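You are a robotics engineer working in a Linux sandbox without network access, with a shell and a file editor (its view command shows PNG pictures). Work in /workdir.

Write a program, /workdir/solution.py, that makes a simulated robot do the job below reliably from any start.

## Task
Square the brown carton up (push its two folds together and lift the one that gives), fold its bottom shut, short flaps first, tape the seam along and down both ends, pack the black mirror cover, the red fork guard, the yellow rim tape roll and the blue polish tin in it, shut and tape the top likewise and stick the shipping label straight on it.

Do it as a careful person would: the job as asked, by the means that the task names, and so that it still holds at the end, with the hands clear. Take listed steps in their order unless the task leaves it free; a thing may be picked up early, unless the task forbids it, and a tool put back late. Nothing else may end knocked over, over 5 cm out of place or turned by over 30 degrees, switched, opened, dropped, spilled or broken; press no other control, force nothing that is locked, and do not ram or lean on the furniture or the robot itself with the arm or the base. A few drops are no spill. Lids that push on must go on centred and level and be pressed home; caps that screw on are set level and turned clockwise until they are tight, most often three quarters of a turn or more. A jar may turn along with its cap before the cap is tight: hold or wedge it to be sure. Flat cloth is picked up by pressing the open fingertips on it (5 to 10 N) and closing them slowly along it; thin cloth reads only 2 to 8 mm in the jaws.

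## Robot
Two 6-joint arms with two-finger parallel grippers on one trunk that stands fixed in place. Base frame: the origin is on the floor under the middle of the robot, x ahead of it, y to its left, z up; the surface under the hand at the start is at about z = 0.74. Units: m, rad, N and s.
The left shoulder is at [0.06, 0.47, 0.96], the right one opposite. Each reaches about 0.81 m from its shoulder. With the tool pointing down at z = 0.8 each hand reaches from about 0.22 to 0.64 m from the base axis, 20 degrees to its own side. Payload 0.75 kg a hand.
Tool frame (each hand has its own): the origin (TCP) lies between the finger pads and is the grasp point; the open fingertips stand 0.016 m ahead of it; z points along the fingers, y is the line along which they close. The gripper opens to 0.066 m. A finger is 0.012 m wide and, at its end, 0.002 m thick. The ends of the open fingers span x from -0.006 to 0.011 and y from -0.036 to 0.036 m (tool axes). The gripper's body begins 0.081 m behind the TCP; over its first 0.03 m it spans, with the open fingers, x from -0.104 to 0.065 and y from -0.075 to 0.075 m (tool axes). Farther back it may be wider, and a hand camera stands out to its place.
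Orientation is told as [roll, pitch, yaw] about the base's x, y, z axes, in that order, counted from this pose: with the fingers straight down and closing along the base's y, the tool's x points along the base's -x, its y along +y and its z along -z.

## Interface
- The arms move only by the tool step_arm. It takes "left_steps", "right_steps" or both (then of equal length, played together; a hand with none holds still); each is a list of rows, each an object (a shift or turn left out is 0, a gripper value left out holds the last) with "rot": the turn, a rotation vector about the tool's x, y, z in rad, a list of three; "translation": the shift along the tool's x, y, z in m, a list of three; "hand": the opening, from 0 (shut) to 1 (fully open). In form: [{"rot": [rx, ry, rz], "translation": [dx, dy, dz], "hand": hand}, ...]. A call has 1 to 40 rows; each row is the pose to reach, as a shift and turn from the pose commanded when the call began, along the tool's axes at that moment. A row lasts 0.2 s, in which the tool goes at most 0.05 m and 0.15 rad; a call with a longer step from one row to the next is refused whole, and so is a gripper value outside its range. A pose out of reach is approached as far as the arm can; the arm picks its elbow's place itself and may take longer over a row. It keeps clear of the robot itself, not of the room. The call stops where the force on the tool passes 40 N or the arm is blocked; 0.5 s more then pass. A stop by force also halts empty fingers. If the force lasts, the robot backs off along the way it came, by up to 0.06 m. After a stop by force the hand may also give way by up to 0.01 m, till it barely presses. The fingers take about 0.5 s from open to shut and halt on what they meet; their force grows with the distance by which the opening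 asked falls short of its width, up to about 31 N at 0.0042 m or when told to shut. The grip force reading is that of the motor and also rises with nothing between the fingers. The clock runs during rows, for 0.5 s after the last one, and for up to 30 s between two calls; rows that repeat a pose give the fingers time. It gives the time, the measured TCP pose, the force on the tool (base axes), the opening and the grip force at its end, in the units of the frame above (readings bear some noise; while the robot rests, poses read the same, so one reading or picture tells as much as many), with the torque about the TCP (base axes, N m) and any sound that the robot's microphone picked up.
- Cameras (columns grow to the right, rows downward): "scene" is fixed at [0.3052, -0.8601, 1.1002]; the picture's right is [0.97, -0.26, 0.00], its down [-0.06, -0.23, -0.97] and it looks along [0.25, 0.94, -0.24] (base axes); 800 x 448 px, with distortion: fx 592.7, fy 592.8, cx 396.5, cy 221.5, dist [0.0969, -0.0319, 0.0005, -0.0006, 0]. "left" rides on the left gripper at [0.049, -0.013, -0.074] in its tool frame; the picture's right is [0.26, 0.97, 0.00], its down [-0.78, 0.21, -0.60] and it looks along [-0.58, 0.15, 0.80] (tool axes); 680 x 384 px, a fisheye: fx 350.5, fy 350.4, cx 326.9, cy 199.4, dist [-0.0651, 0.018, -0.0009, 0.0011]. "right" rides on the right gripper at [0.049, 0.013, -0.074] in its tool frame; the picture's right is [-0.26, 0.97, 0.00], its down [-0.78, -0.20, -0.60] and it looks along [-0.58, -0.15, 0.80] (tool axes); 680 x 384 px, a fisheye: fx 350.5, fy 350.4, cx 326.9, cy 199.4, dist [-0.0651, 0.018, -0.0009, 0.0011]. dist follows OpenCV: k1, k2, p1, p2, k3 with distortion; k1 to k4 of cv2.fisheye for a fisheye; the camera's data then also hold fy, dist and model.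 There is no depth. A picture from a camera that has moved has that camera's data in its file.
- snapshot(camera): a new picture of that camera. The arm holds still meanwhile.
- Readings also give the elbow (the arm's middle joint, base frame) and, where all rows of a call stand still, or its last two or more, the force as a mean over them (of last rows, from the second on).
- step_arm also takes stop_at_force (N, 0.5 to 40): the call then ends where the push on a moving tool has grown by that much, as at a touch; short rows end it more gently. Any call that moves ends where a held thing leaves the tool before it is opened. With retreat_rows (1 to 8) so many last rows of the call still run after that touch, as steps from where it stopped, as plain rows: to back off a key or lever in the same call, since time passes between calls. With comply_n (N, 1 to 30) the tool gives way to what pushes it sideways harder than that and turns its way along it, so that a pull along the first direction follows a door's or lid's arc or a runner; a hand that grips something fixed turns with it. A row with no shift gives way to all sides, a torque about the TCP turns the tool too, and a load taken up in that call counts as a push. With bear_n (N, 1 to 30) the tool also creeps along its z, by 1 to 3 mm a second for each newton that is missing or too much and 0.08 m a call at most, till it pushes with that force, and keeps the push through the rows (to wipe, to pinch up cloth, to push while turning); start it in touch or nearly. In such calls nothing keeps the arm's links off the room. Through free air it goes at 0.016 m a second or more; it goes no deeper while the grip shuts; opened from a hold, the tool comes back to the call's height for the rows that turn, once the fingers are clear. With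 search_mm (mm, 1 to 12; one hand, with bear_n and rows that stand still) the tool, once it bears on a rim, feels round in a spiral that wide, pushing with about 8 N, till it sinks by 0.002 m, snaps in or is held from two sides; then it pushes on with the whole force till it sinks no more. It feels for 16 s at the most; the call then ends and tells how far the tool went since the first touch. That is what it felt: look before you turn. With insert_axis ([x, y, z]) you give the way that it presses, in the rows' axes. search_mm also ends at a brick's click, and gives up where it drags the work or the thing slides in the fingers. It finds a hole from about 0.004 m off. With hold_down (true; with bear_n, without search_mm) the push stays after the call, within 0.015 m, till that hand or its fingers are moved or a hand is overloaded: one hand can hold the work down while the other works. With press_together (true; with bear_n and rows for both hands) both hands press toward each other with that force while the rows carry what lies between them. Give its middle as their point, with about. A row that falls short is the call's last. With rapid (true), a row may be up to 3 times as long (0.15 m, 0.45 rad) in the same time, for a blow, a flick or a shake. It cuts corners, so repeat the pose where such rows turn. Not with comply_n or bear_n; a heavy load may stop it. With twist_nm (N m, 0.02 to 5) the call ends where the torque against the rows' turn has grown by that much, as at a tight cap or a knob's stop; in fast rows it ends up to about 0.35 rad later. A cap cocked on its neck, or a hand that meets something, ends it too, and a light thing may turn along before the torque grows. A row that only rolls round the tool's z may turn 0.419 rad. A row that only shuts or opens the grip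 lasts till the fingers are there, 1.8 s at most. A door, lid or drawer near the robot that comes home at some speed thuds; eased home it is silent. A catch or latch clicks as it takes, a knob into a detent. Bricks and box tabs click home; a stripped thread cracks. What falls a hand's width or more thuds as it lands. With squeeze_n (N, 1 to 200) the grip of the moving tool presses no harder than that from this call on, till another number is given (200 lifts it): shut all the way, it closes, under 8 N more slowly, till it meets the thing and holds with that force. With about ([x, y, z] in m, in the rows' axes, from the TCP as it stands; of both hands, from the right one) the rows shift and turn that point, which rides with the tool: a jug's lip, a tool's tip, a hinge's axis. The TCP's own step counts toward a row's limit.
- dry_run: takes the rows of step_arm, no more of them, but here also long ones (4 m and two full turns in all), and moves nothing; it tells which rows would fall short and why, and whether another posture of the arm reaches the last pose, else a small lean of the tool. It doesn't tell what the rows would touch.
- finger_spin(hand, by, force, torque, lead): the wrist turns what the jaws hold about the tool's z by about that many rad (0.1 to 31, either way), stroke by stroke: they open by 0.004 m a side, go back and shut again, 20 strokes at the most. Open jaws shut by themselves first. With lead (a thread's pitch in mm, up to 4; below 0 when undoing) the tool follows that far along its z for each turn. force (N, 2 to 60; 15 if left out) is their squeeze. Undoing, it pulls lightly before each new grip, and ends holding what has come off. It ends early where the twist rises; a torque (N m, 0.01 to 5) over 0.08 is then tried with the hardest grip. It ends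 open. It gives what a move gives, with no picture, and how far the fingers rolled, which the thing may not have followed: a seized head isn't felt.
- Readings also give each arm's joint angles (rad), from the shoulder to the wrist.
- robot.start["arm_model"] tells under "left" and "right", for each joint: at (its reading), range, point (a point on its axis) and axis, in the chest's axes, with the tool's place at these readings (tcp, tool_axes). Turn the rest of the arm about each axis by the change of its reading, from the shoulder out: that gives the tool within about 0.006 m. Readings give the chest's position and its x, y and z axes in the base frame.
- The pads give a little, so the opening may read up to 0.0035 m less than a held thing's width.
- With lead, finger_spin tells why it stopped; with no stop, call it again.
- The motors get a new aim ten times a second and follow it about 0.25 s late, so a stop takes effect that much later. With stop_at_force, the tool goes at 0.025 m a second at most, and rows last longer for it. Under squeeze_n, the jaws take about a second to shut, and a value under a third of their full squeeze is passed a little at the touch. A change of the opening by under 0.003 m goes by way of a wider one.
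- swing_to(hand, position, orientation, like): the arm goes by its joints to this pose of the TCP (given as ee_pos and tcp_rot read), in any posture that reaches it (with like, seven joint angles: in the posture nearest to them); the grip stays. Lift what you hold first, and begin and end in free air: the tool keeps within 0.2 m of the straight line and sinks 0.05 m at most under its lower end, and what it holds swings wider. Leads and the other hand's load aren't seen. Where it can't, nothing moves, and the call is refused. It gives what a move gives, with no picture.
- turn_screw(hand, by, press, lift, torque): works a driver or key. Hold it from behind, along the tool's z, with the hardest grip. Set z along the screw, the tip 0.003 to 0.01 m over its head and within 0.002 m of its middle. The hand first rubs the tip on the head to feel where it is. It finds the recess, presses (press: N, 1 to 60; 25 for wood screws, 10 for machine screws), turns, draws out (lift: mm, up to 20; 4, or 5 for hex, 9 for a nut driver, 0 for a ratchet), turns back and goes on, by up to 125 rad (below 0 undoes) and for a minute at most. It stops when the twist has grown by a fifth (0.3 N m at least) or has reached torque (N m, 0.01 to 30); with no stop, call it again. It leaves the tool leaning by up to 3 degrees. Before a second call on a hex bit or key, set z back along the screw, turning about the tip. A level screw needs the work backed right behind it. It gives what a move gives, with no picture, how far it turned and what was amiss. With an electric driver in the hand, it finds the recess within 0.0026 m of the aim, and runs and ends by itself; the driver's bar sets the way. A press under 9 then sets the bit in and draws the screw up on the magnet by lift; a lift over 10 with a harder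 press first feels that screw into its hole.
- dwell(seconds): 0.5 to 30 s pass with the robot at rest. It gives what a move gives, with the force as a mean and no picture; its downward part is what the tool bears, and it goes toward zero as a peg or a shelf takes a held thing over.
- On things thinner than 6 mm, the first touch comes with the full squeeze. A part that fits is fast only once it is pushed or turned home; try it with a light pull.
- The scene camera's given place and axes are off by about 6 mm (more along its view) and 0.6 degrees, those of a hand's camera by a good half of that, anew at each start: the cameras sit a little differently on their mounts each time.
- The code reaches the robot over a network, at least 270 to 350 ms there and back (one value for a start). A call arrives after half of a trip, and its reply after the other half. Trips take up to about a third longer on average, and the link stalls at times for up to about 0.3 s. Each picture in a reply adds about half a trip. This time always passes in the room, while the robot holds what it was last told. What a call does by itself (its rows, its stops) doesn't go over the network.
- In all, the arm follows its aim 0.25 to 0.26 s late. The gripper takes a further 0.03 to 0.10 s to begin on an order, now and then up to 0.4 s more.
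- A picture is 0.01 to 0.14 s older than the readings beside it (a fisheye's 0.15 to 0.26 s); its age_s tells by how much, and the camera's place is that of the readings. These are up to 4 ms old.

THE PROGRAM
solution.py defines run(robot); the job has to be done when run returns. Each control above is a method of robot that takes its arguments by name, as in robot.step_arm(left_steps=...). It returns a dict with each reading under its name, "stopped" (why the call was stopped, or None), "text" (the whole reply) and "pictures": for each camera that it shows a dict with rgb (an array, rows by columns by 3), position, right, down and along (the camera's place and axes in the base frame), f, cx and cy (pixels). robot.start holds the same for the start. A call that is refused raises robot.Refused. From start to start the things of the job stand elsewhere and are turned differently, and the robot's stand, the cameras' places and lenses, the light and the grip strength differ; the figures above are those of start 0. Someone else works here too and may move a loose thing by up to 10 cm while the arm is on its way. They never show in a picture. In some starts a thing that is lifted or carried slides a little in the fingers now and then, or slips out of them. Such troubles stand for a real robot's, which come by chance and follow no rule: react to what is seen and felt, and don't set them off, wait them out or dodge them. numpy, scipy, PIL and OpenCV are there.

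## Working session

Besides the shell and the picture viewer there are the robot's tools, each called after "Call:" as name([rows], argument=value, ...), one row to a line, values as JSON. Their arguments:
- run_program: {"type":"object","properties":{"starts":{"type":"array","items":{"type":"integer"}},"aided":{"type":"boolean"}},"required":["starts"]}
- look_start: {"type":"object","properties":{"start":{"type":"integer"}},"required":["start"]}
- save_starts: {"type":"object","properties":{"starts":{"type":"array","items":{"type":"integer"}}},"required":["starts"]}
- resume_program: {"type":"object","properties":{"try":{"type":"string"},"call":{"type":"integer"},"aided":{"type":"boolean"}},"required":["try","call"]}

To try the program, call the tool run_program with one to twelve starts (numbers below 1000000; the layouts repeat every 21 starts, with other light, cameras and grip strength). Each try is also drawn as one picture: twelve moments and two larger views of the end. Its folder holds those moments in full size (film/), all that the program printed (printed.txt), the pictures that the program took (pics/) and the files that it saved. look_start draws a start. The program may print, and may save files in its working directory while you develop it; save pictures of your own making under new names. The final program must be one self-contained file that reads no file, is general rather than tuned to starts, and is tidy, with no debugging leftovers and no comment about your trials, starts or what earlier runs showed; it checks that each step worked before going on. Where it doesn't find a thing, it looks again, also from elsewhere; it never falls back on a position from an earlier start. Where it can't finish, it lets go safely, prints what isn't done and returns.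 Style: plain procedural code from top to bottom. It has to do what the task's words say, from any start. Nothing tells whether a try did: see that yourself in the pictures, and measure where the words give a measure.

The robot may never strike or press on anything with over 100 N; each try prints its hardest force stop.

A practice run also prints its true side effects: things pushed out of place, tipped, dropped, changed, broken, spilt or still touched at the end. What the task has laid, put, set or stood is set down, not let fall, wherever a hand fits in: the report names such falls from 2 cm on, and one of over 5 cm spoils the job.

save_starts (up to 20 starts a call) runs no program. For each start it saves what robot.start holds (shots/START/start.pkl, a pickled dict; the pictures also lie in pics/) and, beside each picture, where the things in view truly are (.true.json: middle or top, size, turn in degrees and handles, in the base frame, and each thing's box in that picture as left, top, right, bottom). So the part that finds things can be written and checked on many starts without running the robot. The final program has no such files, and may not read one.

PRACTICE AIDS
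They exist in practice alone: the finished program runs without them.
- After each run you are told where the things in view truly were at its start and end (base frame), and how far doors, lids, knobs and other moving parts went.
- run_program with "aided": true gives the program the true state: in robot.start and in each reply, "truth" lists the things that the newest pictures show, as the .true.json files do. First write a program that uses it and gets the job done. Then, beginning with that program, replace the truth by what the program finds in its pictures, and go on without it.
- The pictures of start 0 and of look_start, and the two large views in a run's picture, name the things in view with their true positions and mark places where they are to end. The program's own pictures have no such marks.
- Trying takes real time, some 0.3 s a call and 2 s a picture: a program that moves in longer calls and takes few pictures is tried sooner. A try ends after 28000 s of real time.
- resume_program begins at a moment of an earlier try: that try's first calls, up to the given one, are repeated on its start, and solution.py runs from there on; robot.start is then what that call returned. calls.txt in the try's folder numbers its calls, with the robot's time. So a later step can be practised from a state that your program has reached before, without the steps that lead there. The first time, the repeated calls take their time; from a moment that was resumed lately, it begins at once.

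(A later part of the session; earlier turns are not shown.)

View /workdir/tmp/m1.png

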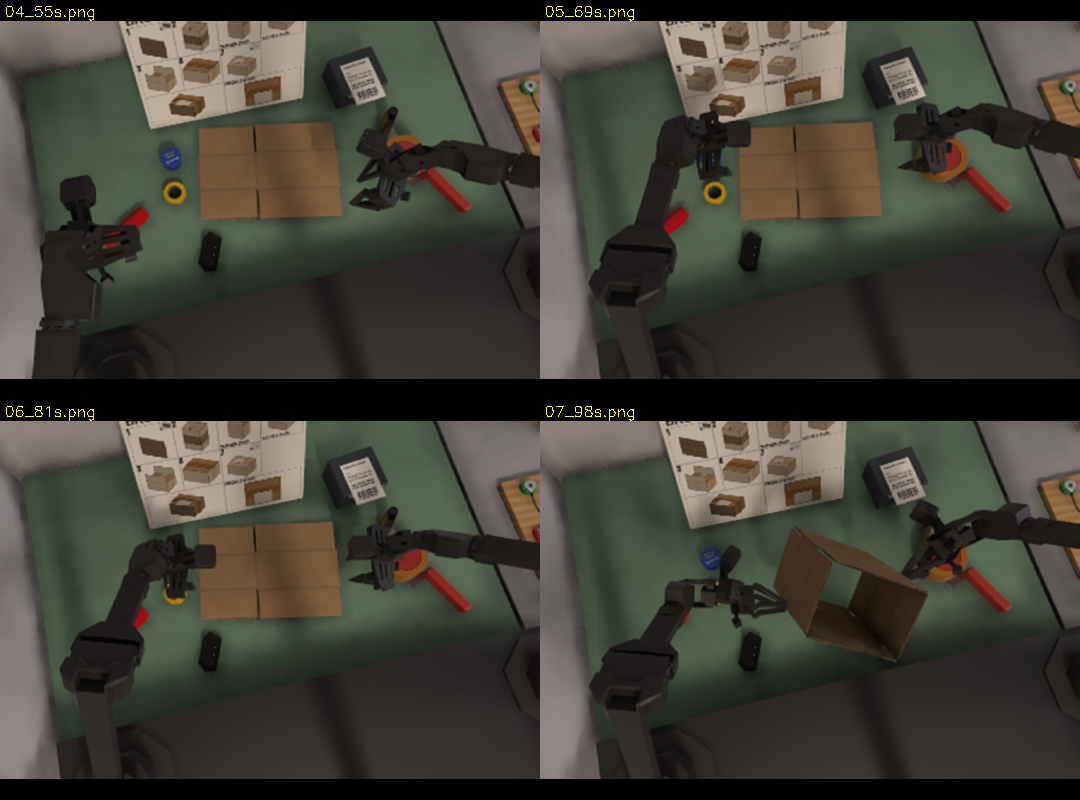

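```bash
cd /workdir; ls; wc -l src/*.py; cat src/a_base.py
```

```text
__pycache__
cals.py
col.py
dev.py
ed.py
ex_lib.py
exp.py
exp_flip.py
exp_pack.py
exp_put.py
exp_splay.py
exp_sq.py
exp_tape1.py
exp_tape2.py
exp_topflaps.py
lay.py
lg
mk
mm.py
mont.py
old
pics
runs
scan.py
shots
solution.py
src
start0
tmp
trace.py
tv.py
  336 src/a_base.py
  317 src/b_vision.py
  300 src/c_find.py
  247 src/d_steps.py
  160 src/e_tape.py
  141 src/f_pack.py
   46 src/g_run.py
   83 src/z_dev.py
 1630 total
from itertools import combinations, product
from types import SimpleNamespace

import cv2
import numpy as np
from scipy.optimize import least_squares
from scipy.spatial.transform import Rotation

X, Y, Z = np.eye(3)
SIDE = {"left": 1, "right": -1}
TABLE = 0.74
LONG, SHORT = 0.105, 0.075               # half the carton's inner length and width
CARD, FLAP = 0.0035, 0.075               # the card's thickness and a flap's length
UPRIGHT, UPTURNED = 0.8425, 0.9165       # height of the carton's upper rim, on its bottom and on its open top flaps
GUN_ROLL, GUN_ROLLER, GUN_HANDLE = np.array([[0.0345, 0.0095, 0], [0.1415, -0.049, 0], [-0.089, -0.018, 0]])    # x to its nose, z along its hub
GUN_WEIGHT = 3.7
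CANT = 4
HIDDEN = -4.0                            # brightness below which a pixel stands for something that is not in view
CELL = 0.005
MAP_X, MAP_Y = np.arange(0.05, 0.85, CELL), np.arange(-0.55, 0.7, CELL)
DOWN = np.diag([-1.0, 1.0, -1.0])        # tool axes with the fingers straight down
ROLLED = np.diag([-1.0, -1.0, 1.0])      # half a turn about the fingers
OPENING = 0.066
TIP, CAMERA_EDGE, BACK_EDGE = np.array([[0.0042, 0, 0.016], [0.0094, 0, 0.016], [-0.001, 0, 0.016]])    # the fingers' ends
HAND_BLOCKS = np.array([[[-0.012, -0.05, -0.04], [0.014, 0.05, 0.016]], [[-0.035, -0.075, -0.111], [0.035, 0.075, -0.04]],
                        [[0.035, -0.03, -0.1], [0.065, 0.03, -0.066]], [[-0.113, -0.025, -0.14], [-0.06, 0.025, -0.094]],
                        [[-0.035, -0.035, -0.23], [0.035, 0.035, -0.111]]])       # fingers, rail, camera, bracket, wrist
JOINT_RANGE = np.array([[-3.0, 3.0], [-1.78, 1.19], [0.33, 3.07], [-3.0, 3.0], [-1.8, 2.16], [-3.0, 3.0]])
FRICTION = np.radians([0.25, 0.48, 0.47, 0.12, 0.11, 0.28])     # how far each joint trails its command
STIFFNESS = np.array([66.0, 220.0, 195.0, 45.0, 80.0, 8.0])     # N m per rad
SAG = np.array([0.0, 6.8, 6.0, 2.0, 2.0, 0.0])                  # N at the tool that each joint's servo does not carry

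state = SimpleNamespace()


class Trouble(Exception):
    """A step that did not work and cannot be mended."""


# ---------------------------------------------------------------- geometry

def vec(*a):
    return np.array(a, float)


def unit(v):
    return np.asarray(v, float) / np.linalg.norm(v)


def turn(axis, degrees):
    return Rotation.from_rotvec(unit(axis) * np.radians(degrees)).as_matrix()


def rotvec(R):
    return Rotation.from_matrix(R).as_rotvec()


def from_rotvec(v):
    return Rotation.from_rotvec(v).as_matrix()


def heading(v):
    return np.degrees(np.arctan2(v[1], v[0]))


def level(degrees):
    return leaning(X, Y, degrees)


def leaning(a, b, degrees):
    """The direction a, leant toward b."""
    return a * np.cos(np.radians(degrees)) + b * np.sin(np.radians(degrees))


def wrap(degrees, period=360):
    return (degrees + period / 2) % period - period / 2


def tool_axes(along, x):
    """Tool axes with the fingers along `along` and the camera's side toward `x`."""
    z = unit(along)
    y = unit(np.cross(z, x))
    return np.column_stack([np.cross(y, z), y, z])


def inward(out, slope, down=-Z):
    """Tool axes for a hand that comes from the side `out`, sloping down, with its camera underneath."""
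    return tool_axes(leaning(-out, down, slope), leaning(down, out, slope))


def between(a, b, t):
    return a[0] + (b[0] - a[0]) * t, a[1] @ from_rotvec(rotvec(a[1].T @ b[1]) * t)


def placed(point, R, target):
    """The tool pose with axes R that has `point` (tool frame) at `target`."""
    return target - R @ point, R


def shifted(pose, by):
    return pose[0] + by, pose[1]


# ---------------------------------------------------------------- kinematics

def spin_z(a):
    return np.array([[np.cos(a), -np.sin(a), 0], [np.sin(a), np.cos(a), 0], [0, 0, 1]])


def spin_y(a):
    return np.array([[np.cos(a), 0, np.sin(a)], [0, 1, 0], [-np.sin(a), 0, np.cos(a)]])


def forward(hand, q):
    s = SIDE[hand]
    R = spin_z(-s * q[0]) @ spin_y(q[1])
    p = vec(0.06, 0.47 * s, 0.96) + R @ vec(0.0595, 0, 0.3)
    R = R @ spin_y(q[2])
    p = p + 0.3 * R[:, 2]
    R = R @ spin_z(-s * q[3]) @ spin_y(q[4]) @ spin_z(-s * q[5])
    return p + 0.1997 * R[:, 2], R


def flipped(q):
    """The same pose with the wrist bent the other way."""
    return q * vec(1, 1, 1, 1, -1, 1) + vec(0, 0, 0, np.pi, 0, np.pi)


def inverse(hand, pose, near=None):
    """Joint angles for a pose (the arm stretched where it is too far), wrist posture nearest to `near`."""
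    p, R = pose
    s = SIDE[hand]
    w = p - 0.1997 * R[:, 2] - vec(0.06, 0.47 * s, 0.96)
    waist, out = np.arctan2(w[1], w[0]), np.hypot(w[0], w[1])
    upper, crank = np.hypot(0.0595, 0.3), np.arctan2(0.0595, 0.3)
    bend = np.arccos(np.clip((w @ w - upper ** 2 - 0.09) / (0.6 * upper), -1, 1))
    shoulder = np.arctan2(out, w[2]) - np.arctan2(0.3 * np.sin(bend), upper + 0.3 * np.cos(bend)) - crank
    M = (spin_z(waist) @ spin_y(shoulder + bend + crank)).T @ R
    q = vec(-s * waist, shoulder, bend + crank, -s * np.arctan2(M[1, 2], M[0, 2]),
            np.arccos(np.clip(M[2, 2], -1, 1)), -s * np.arctan2(M[2, 1], -M[2, 0]))
    if near is None:
        return q
    options = [near + wrap(o - near, 2 * np.pi) for o in (q, flipped(q))]
    return min(options, key=lambda o: np.abs(o - near).sum())


def strain(hand, q, push):
    """How far the command must lead each joint to carry the arm and to exert this force and torque."""
    p, R = forward(hand, q)
    moved = [forward(hand, q + 1e-5 * e) for e in np.eye(6)]
    levers = np.array([[*(a - p), *(B @ R.T)[[2, 0, 1], [1, 2, 0]]] for a, B in moved]) / 1e-5
    return (levers @ push + levers[:, 2] * SAG) / STIFFNESS


def wrench(push=()):
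    """A force, or a force and a torque, as six numbers."""
    return np.r_[push, np.zeros(6)][:6]


def joint_room(q):
    """How far the joints are from their ends; below 0 the pose is out of reach."""
    return min((q - JOINT_RANGE[:, 0]).min(), (JOINT_RANGE[:, 1] - q).min())


# ---------------------------------------------------------------- motion

def read_joints(hand):
    reply = state.reply
    pose = np.array(reply[hand + "_ee_pos"]), Rotation.from_euler("xyz", reply[hand + "_tcp_rot"]).as_matrix() @ DOWN
    return inverse(hand, pose, np.delete(np.array(reply[hand + "_joint angles"]), 2))


def where(hand):
    """The true pose of a hand."""
    return forward(hand, read_joints(hand) + state.arm[hand].offset)


def aim(hand):
    """The true pose that a hand was last sent to."""
    return forward(hand, state.arm[hand].target)


def width(hand):
    return state.reply[hand + "_width"]


def lag(hand):
    """How far a hand is from where it was sent."""
    return np.linalg.norm(where(hand)[0] - aim(hand)[0])


def begin(robot):
    state.robot, state.reply, state.white, state.box = robot, robot.start, {}, None
    state.arm = {hand: SimpleNamespace(offset=np.zeros(6), mount=np.zeros(6), load=[]) for hand in SIDE}
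    for hand in SIDE:
        take_stock(hand)


def take_stock(hand):
    """Take the place where the arm has come to rest as its aim and its command."""
    arm = state.arm[hand]
    arm.command = forward(hand, read_joints(hand))
    arm.target = read_joints(hand) + arm.offset
    arm.strain, arm.way, arm.push = np.zeros((3, 6))


def lead(hand, pose, push, near=None):
    """The command that brings the soft joints to a true pose, pushing with a force there."""
    arm = state.arm[hand]
    q = inverse(hand, pose, near)
    bend = strain(hand, q, push)
    arm.way = np.clip(arm.way + (q + bend - arm.target - arm.strain) / np.radians(0.12), -1, 1)
    arm.target, arm.strain, arm.push = q, bend, push
    return q + bend - arm.offset + FRICTION * arm.way


def joint_path(hand, poses, near):
    """Joint angles along a list of poses, begun in the posture nearest to `near`."""
    path = [inverse(hand, poses[0][:2], near)]
    for a, b in zip(poses, poses[1:]):
        parts = 1 + int(np.linalg.norm(rotvec(a[1].T @ b[1])) / 0.2 + np.linalg.norm(b[0] - a[0]) / 0.06)
        for t in np.linspace(0, 1, parts + 1)[1:]:
            path.append(inverse(hand, between(a, b, t), path[-1]))
    return path


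def room(hand, poses):
    """The least room that the joints have along a list of poses, and the posture to begin it in."""
    q = inverse(hand, poses[0][:2])
    paths = [joint_path(hand, poses, near) for near in (q, wrap(flipped(q), 2 * np.pi))]
    return max(((min(0.3, *map(joint_room, path)), path[0]) for path in paths), key=lambda found: found[0])


def swing(hand, *poses):
    """Go by the joints through free air to the first pose, in a posture that suits the others; this sets the command afresh."""
    q = lead(hand, poses[0][:2], wrench(*poses[0][2:]), room(hand, poses)[1])
    state.arm[hand].command = p, R = forward(hand, q)
    state.reply = state.robot.swing_to(hand=hand, position=p.tolist(), like=np.insert(q, 2, 0.0).tolist(),
                                       orientation=Rotation.from_matrix(R @ DOWN).as_euler("xyz").tolist())


def play(commands, grip, options):
    """Send commanded poses as rows. Returns False where the robot stopped short of them."""
    for first in range(0, len(next(iter(commands.values()))), 40):
        steps = {}
        for hand, poses in commands.items():
            p0, R0 = state.arm[hand].command
            opening = {"hand": grip[hand]} if hand in grip else {}
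            steps[hand + "_steps"] = [dict(rot=rotvec(R0.T @ R).tolist(), translation=(R0.T @ (p - p0)).tolist(), **opening)
                                      for p, R in poses[first:first + 40]]
            state.arm[hand].command = poses[first:first + 40][-1]
        state.reply = state.robot.step_arm(**steps, **options)
        if state.reply["stopped"] or "out of reach" in state.reply["text"]:
            for hand in commands:
                take_stock(hand)
            return False
    return True


def go(ways, grip=None, pace=0.03, rest=0, **options):
    """Lead the hands side by side through lists of true poses, at `pace` metres a row.

    A pose may have a third member, the force with which the tool is to push there."""
    ways = {hand: [(*aim(hand), state.arm[hand].push)] + [(*pose[:2], wrench(*pose[2:])) for pose in way] for hand, way in ways.items()}
    commands = {hand: [] for hand in ways}
    for k in range(1, len(next(iter(ways.values())))):
        legs = {hand: way[k - 1:k + 1] for hand, way in ways.items()}
        rows = max(max((np.linalg.norm(b[0] - a[0]) + 0.002 * np.linalg.norm((b[2] - a[2])[:3])) / pace,
                       np.linalg.norm(rotvec(a[1].T @ b[1])) / min(0.11, 6 * pace)) for a, b in legs.values())
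        for t in np.linspace(0, 1, max(1, int(np.ceil(rows - 1e-6))) + 1)[1:]:
            steps = {hand: (commands[hand][-1] if commands[hand] else state.arm[hand].command,
                            forward(hand, lead(hand, between(a, b, t), a[2] + (b[2] - a[2]) * t, state.arm[hand].target)))
                     for hand, (a, b) in legs.items()}
            parts = 1 + int(max(max(np.linalg.norm(b[0] - a[0]) / 0.048, np.linalg.norm(rotvec(a[1].T @ b[1])) / 0.145)
                                for a, b in steps.values()))
            for hand, (a, b) in steps.items():
                commands[hand] += [between(a, b, (i + 1) / parts) for i in range(parts)]
    return play({hand: poses + poses[-1:] * rest for hand, poses in commands.items()}, grip or {}, options)


def move(hand, *poses, grip=None, **options):
    return go({hand: list(poses)}, None if grip is None else {hand: grip}, **options)


def set_grip(hand, opening, **options):
    return play({hand: [state.arm[hand].command]}, {hand: opening}, options)


def both(pose, *stages, **options):
    """Lead both hands through pose(side, *stage) for each stage."""
    return go({hand: [pose(s, *stage) for stage in stages] for hand, s in SIDE.items()}, **options)


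def headroom(hand, pose):
    """How far a hand and its load are above the things on the table, the robot's stand, the leaflet and the carton."""
    corners = [corner for low, high in HAND_BLOCKS for corner in product(*zip(low, high))]
    x, y, z = (pose[0] + np.array(corners + list(state.arm[hand].load)) @ pose[1].T).T
    top = np.maximum(np.where(x < 0.2, 0.85, 0.82), np.minimum(TABLE + 1.8 * (x - 0.6), 1.02) * (y > -0.13))
    if state.box:
        top = np.maximum(top, state.box.top * (np.hypot(x - state.box.at[0], y - state.box.at[1]) < 0.18))
    return (z - top).min()


def way_out(hand, pose, share):
    """Poses that lead from a pose up into free air and a share of the way to the hand's own side."""
    above = shifted(pose, Z * max(0.0, 0.015 - headroom(hand, pose[:2])))
    return [above, shifted(above, share * (vec(0.3, 0.42 * SIDE[hand], 1.1) - above[0]))]


def travel(hand, *poses):
    """Bring a hand through free air to the first pose, in a posture that suits the others too."""
    plans = []
    for out, back in ((0, 0), (0.2, 0.2), (0.5, 0), (0, 0.5), (0.5, 0.5), (1, 0.5), (0.5, 1), (1, 1)):
        leave, enter = way_out(hand, aim(hand), out), way_out(hand, poses[0], back)[::-1]
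        path = joint_path(hand, [aim(hand)] + leave, state.arm[hand].target)
        spare, q = room(hand, enter + list(poses))
        above = min(headroom(hand, forward(hand, on_way)) for on_way in np.linspace(path[-1], q, 14))
        plans.append((min(above, 0) + min(spare, 0.03) / 4 + min(0.03, *map(joint_room, path)) / 4, leave, enter))
    for _, leave, enter in sorted(plans, key=lambda plan: -round(plan[0], 3)):
        if np.linalg.norm(leave[1][0] - aim(hand)[0]) > 0.002:
            move(hand, *leave, pace=0.04)
        try:
            swing(hand, *enter, *poses)
        except state.robot.Refused:
            continue
        return np.linalg.norm(enter[0][0] - poses[0][0]) < 0.002 or move(hand, enter[1], poses[0], pace=0.04)
    raise Trouble(f"the {hand} arm finds no way")


def travel_both(pose, *stages):
    for hand, s in SIDE.items():
        travel(hand, *[pose(s, *stage) for stage in stages])


def park(hand):
    travel(hand, (vec(0.3, 0.42 * SIDE[hand], 1.04), DOWN))
```

```bash
cd /workdir; cat src/d_steps.py
```

```text
# ---------------------------------------------------------------- squaring the carton

def fold_pose(s, place, angle, push, lift=0.0, gap=0.0):
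    """A hand against the lying carton's left or right fold, when its walls are raised by `angle`."""
    u = level(place[2])
    foot = vec(place[0], place[1], TABLE) - 0.018 * np.cross(u, Z) + u * (0.15 * np.cos(np.radians(angle)) + 0.01 * np.sin(np.radians(angle)) - 0.174)
    left = foot + 0.21 * u + Z * np.interp(angle, [15, 30], [0.004, 0.007])
    right = foot + 0.15 * leaning(-u, Z, angle) + 0.003 * Z
    force = s * push * unit(right - left)
    if s > 0:
        force = force - Z * np.interp(angle, [2, 10, 30], [2, 1, 0]) * (lift == 0)
        return *placed(BACK_EDGE, inward(u, np.interp(angle, [20, 70], [67, 48])), left + lift * Z + gap * u / 10), force
    return *placed(BACK_EDGE, inward(-u, np.interp(angle, [10, 20, 40], [62, 66, 76])), right + lift * Z - gap * u), force


def give():
    """By how much the two hands have come nearer to each other than they were sent, as when they push on nothing."""
    return np.linalg.norm(aim("left")[0] - aim("right")[0]) - np.linalg.norm(where("left")[0] - where("right")[0])


def diagonal(angle):
    """How far apart the two folds are when the walls are raised by `angle`."""
    return 2 * np.linalg.norm(LONG * X + SHORT * level(angle))


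def corner_pose(s, middle, line, angle, tipped, slope, push, gap=0.0):
    """A hand at one of the two folds, the carton held between them along `line` and tipped about that."""
    out = s * level(line)
    R = inward(out, slope, turn(level(line), tipped) @ -Z)
    return *placed(BACK_EDGE, R, middle + out * (diagonal(angle) / 2 - 0.003 + gap)), -out * push


def slant(angle):
    """By how much the line through the two folds is turned from the long walls."""
    return heading(LONG * X + SHORT * level(angle))


def stand_up(place, stand):
    """Push the folds of the lying carton together, lift it between them and stand it on its top flaps."""
    for _ in range(4):
        angle = max(place[3], 2)
        if np.linalg.norm(aim("left")[0] - fold_pose(1, place, angle, 0, 0.04)[0]) > 0.04:
            travel_both(fold_pose, (place, angle, 0, 0.12, 0.015), (place, angle, 0), (place, 30, 0))
        both(fold_pose, (place, angle, 0, 0.04, 0.015), grip=dict.fromkeys(SIDE, 0.75), rest=1)
        checked = fit_lying([see(hand) for hand in SIDE], place)
        if checked is not None and np.linalg.norm((checked - place)[:2]) < 0.006:
            break
        place = find_lying(place)
        if place is None:
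            return False
    raising = [(place, a, min(16, 4 / np.sin(np.radians(a)))) for a in (8, 15, 20, 30) if a > angle]
    both(fold_pose, (place, angle, 0, 0.02, 0.015), (place, angle, 0, 0, 0.015), pace=0.008)
    both(fold_pose, (place, angle, 0), (place, angle, 6), pace=0.008)
    if not (both(fold_pose, *raising, (place, max(angle, 30), 8), pace=0.012, rest=1) and give() < 0.013):
        go({hand: [shifted(aim(hand), 0.03 * s * level(place[2]) + 0.02 * Z)] for hand, s in SIDE.items()}, pace=0.012)
        return False
    lifted = vec(place[0], place[1], TABLE + 0.08) - 0.018 * level(place[2] - 90)
    high = vec(stand[0], stand[1], TABLE + 0.2)
    tipping = [(high, stand[2], 60 + a / 3, a, 35 - a / 6, 5) for a in range(15, 91, 15)]
    return (both(corner_pose, (lifted, place[2], max(angle + 5, 45), 0, 55, 6), pace=0.012)
            and both(corner_pose, (high, stand[2], 60, 0, 35, 6), *tipping, pace=0.015)
            and both(corner_pose, (vec(stand[0], stand[1], TABLE + 0.146), stand[2], 90, 90, 20, 4), pace=0.012))


def overbend(middle, line, angle):
    """Push the standing carton's folds together past square, so that it springs back to square, and let go."""
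    both(corner_pose, (middle, line, angle - 6, 90, 20, 4), pace=0.008)
    state.robot.dwell(seconds=15)
    both(corner_pose, (middle, line, 80, 90, 20, 0.5), (middle, line, 80, 90, 20, 0, 0.02), pace=0.008)
    both(corner_pose, (middle + 0.04 * Z, line, 80, 90, 20, 0, 0.06))


def square_up(place, stand):
    """Square the carton up and stand it on its top flaps. Gives it as it stands."""
    place, bend = np.r_[place, 2], 135
    for _ in range(5):
        if stand_up(place, stand):
            overbend(vec(stand[0], stand[1], TABLE + 0.146), stand[2], bend)
            box = find_standing(carton_at(stand[0], stand[1], stand[2] - slant(90) + 180, UPTURNED, [0] * 4, 5))
            if box:
                break
        state.box = None
        place = find_lying(place)
        if place is None:
            raise Trouble("the carton was lost while it was squared up")
    else:
        raise Trouble("the carton does not open")
    for _ in range(3):
        if -5 < box.skew < 16:
            return box
        middle, line = vec(*box.at[:2], TABLE + 0.146), wrap(box.angle + slant(90 + box.skew), 180) % 180
        bend = 137 if box.skew < 0 else 70
        travel_both(corner_pose, (middle + 0.04 * Z, line, 70, 90, 20, 0, 0.06), (middle, line, bend, 90, 20, 0))
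        both(corner_pose, (middle, line, 90 + box.skew, 90, 20, 0, 0.02), (middle, line, 90 + box.skew, 90, 20, 2), pace=0.012, grip=dict.fromkeys(SIDE, 0.75))
        overbend(middle, line, bend)
        box = refind(box)
    raise Trouble("the carton does not stay square")


# ---------------------------------------------------------------- flaps

def pinch_pose(s, box, angle, lift=0.0):
    """A hand astride the left or right long flap, which leans out by `angle`."""
    out = s * box.n
    up = leaning(Z, out, angle)
    return box.at + out * SHORT + s * 0.04 * box.d + CARD / 2 * leaning(out, -Z, angle) + (0.0545 + lift) * up, tool_axes(-up, box.d)


def on_way_to(box, site, share):
    at = box.at[:2] + share * (site[:2] - box.at[:2])
    return carton_at(*at, box.angle + share * wrap(site[2] - box.angle), box.at[2], box.flaps)


def turn_to(box, site):
    """Turn the empty carton to the site's heading, by its standing left flap."""
    for _ in range(3):
        if abs(wrap(site[2] - box.angle)) < 12:
            return box
        way = [pinch_pose(1, on_way_to(box, site, share), 0, 0.002) for share in np.linspace(0, 1, 5)]
        park("right")
        travel("left", pinch_pose(1, box, 0, 0.06), *way)
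        move("left", pinch_pose(1, box, 0), grip=1, pace=0.02)
        set_grip("left", 0)
        move("left", *way, shifted(way[-1], -0.002 * Z), pace=0.012)
        set_grip("left", 1)
        move("left", shifted(way[-1], 0.06 * Z))
        box = refind(on_way_to(box, site, 1))
    raise Trouble("the carton could not be turned")


def splay(box, site):
    """Pinch both long flaps, bring the carton to the site and bend them out of the way."""
    for _ in range(3):
        def held(s, lift):
            return pinch_pose(s, box, np.clip(-box.flaps[2 + (s < 0)], -12, 45), lift)

        there = on_way_to(box, site, 1)
        for hand, s in SIDE.items():
            travel(hand, held(s, 0.06), held(s, 0), pinch_pose(s, there, 70))
        both(held, (0.05,), grip=dict.fromkeys(SIDE, 1), rest=1)
        both(held, (0,), pace=0.02)
        go({hand: [aim(hand)] for hand in SIDE}, dict.fromkeys(SIDE, 0), rest=3)
        both(pinch_pose, *[(there, angle) for angle in range(10, 71, 15) if angle > -box.flaps[2:].max()], (there, 70), pace=0.012, rest=15)
        both(pinch_pose, (there, 55), (there, 40), pace=0.012)
        both(pinch_pose, (there, 40), grip=dict.fromkeys(SIDE, 0.6), rest=2)
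        both(pinch_pose, (there, 40, 0.06))
        box = refind(there, [*box.flaps[:2], -38, -38])
        if box.flaps[2:].max() < -25 and np.linalg.norm(box.at[:2] - site[:2]) < 0.015:
            return box
    raise Trouble("the long flaps do not stay open")


def flap_pose(hinge, out, angle, radius, slope, push):
    """A shut hand on the outside of a flap that is folded in by `angle`."""
    face = leaning(out, Z, angle)
    edge = CAMERA_EDGE if angle > slope else BACK_EDGE
    point = hinge + (radius + CAMERA_EDGE[0] - edge[0]) * leaning(Z, -out, angle) + CARD * face
    return *placed(edge, inward(out, slope), point), -push * face


def short_flap_pose(s, box, angle, press, lift=0.0):
    """The left hand on the near short flap, from its end; the right hand on the far one, from the side."""
    out, push = s * box.d, press * np.interp(angle, [0, 25], [1, 3])
    hinge = box.at + out * LONG + 0.02 * box.n + (lift - CARD) * Z
    if s > 0:
        return flap_pose(hinge, out, angle, 0.048, np.interp(angle, [0, 115, 140], [45, 50, 63]), push)
    R = turn(np.cross(Z, out), np.interp(angle, [0, 90, 140], [24, 12, 0])) @ inward(-box.n, np.interp(angle, [0, 75], [50, 65]))
    point = hinge + np.interp(angle, [45, 90], [0.06, 0.054]) * leaning(Z, -out, angle) + CARD * leaning(out, Z, angle)
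    return *placed(CAMERA_EDGE + 0.002 * np.sign(R[:, 1] @ -out) * Y, R, point), -push * leaning(out, Z, angle)


def long_flap_pose(s, box, angle, press, lift=0.0):
    """A shut hand on a long flap. While that leans out, the hand stands steep against its edge, so as not to lift the carton."""
    out = s * box.n
    hinge = box.at + out * SHORT + lift * Z
    if angle >= 0:
        return flap_pose(hinge, out, angle, np.interp(angle, [0, 90], [0.04, 0.046]), np.interp(angle, [0, 25], [67, 45]), 4.5 * press)
    return flap_pose(hinge - FLAP * np.sin(np.radians(angle)) * out + angle / 3000 * Z, out, 0, 0.04, 67, press * np.interp(angle, [-40, 0], [1, 4]))


def fold_short_flaps(box):
    """Press the short flaps well past level and hold them there, so that they stay down. Tells whether they went."""
    stages = [(box, angle, 1) for angle in (*range(0, 90, 15), *np.linspace(90, 143, 5))]
    go({hand: [aim(hand)] for hand in SIDE}, dict.fromkeys(SIDE, 0), rest=2)
    travel_both(short_flap_pose, (box, -17, 0, 0.05), *stages)
    went = both(short_flap_pose, (box, -15, 0), *stages, pace=0.01, rest=1) and max(map(lag, SIDE)) < 0.012
    if went:
        state.robot.dwell(seconds=30)
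    both(short_flap_pose, *[(box, angle, 0) for angle in range(130, 59, -14)], (box, 60, 0, 0.06), pace=0.012)
    return went


def fold_long_flaps(box):
    """Press the long flaps flat over the short ones and hold them there. Tells whether they went."""
    stages = [(box, angle, 1) for angle in (-40, -20, *range(0, 91, 15))]
    go({hand: [aim(hand)] for hand in SIDE}, dict.fromkeys(SIDE, 0), rest=2)
    travel_both(long_flap_pose, (box, -70, 0, 0.06), *stages)
    both(long_flap_pose, (box, -70, 0))
    went = both(long_flap_pose, *stages[:5], pace=0.01, rest=1) and max(map(lag, SIDE)) < 0.015
    went = went and both(long_flap_pose, *stages[5:], pace=0.008, rest=1) and max(map(lag, SIDE)) < 0.012
    if went:
        state.robot.dwell(seconds=30)
        both(long_flap_pose, *[(box, angle, 0) for angle in (75, 60, 45)], pace=0.01)
    both(long_flap_pose, (box, 25, 0), (box, 20, 0, 0.06), pace=0.015)
    return went


def fold_flaps(box, site):
    """Fold the short flaps and then the long ones, which stay up a little till they are taped."""
    for _ in range(3):
        if fold_short_flaps(box):
            box = refind(box, [88, 88, *box.flaps[2:]])
            if fold_long_flaps(box):
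                box = refind(box, [88, 88, 52, 52])
                if box.flaps[2:].min() > 35:
                    return box
        box = splay(refind(box), site)
    raise Trouble("the flaps do not fold")


# ---------------------------------------------------------------- turning the carton over

def hug_pose(s, middle, n, turned, push, gap=0.0):
    """A hand against the middle of a long wall. The left one turns the carton, the right one is the pivot."""
    turned *= s > 0
    slope = 40 - 0.4 * turned
    R = inward(s * n, slope, turn(n, -turned) @ -Z) @ ROLLED
    edge = TIP + (CAMERA_EDGE - TIP) * np.clip(slope / 10, -1, 1)
    return *placed(edge, R, middle + s * n * (SHORT + CARD + gap)), -s * n * push + 0.4 * Z * (middle[2] > 0.9)


def turn_over(box, site):
    """Turn the carton from its top flaps onto its taped bottom."""
    held, n = box.at - 0.0625 * Z, level(site[2] - 90)
    high, low = vec(site[0] + 0.012, site[1] + 0.025, 0.94), vec(site[0], site[1], UPRIGHT - 0.037)
    stages = [(held + 0.09 * Z, box.n, 0, 0, 0.07), (held, box.n, 0, 0, 0.02), (held, box.n, 0, 6)]
    stages += [(high, n, turned, 6) for turned in range(0, 181, 15)] + [(low + 0.02 * Z, n, 180, 6), (low, n, 180, 6)]
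    travel_both(hug_pose, *stages)
    both(hug_pose, stages[1], grip={"left": 1, "right": 0})
    both(hug_pose, stages[2], pace=0.008)
    both(hug_pose, stages[3], pace=0.015)
    both(hug_pose, *stages[4:-2])
    both(hug_pose, *stages[-2:], pace=0.01, rest=1)
    both(hug_pose, (low, n, 180, 0, 0.02), (low + 0.14 * Z, n, 180, 0, 0.06), pace=0.015)
    return refind(carton_at(*site, UPRIGHT, [0] * 4))
```

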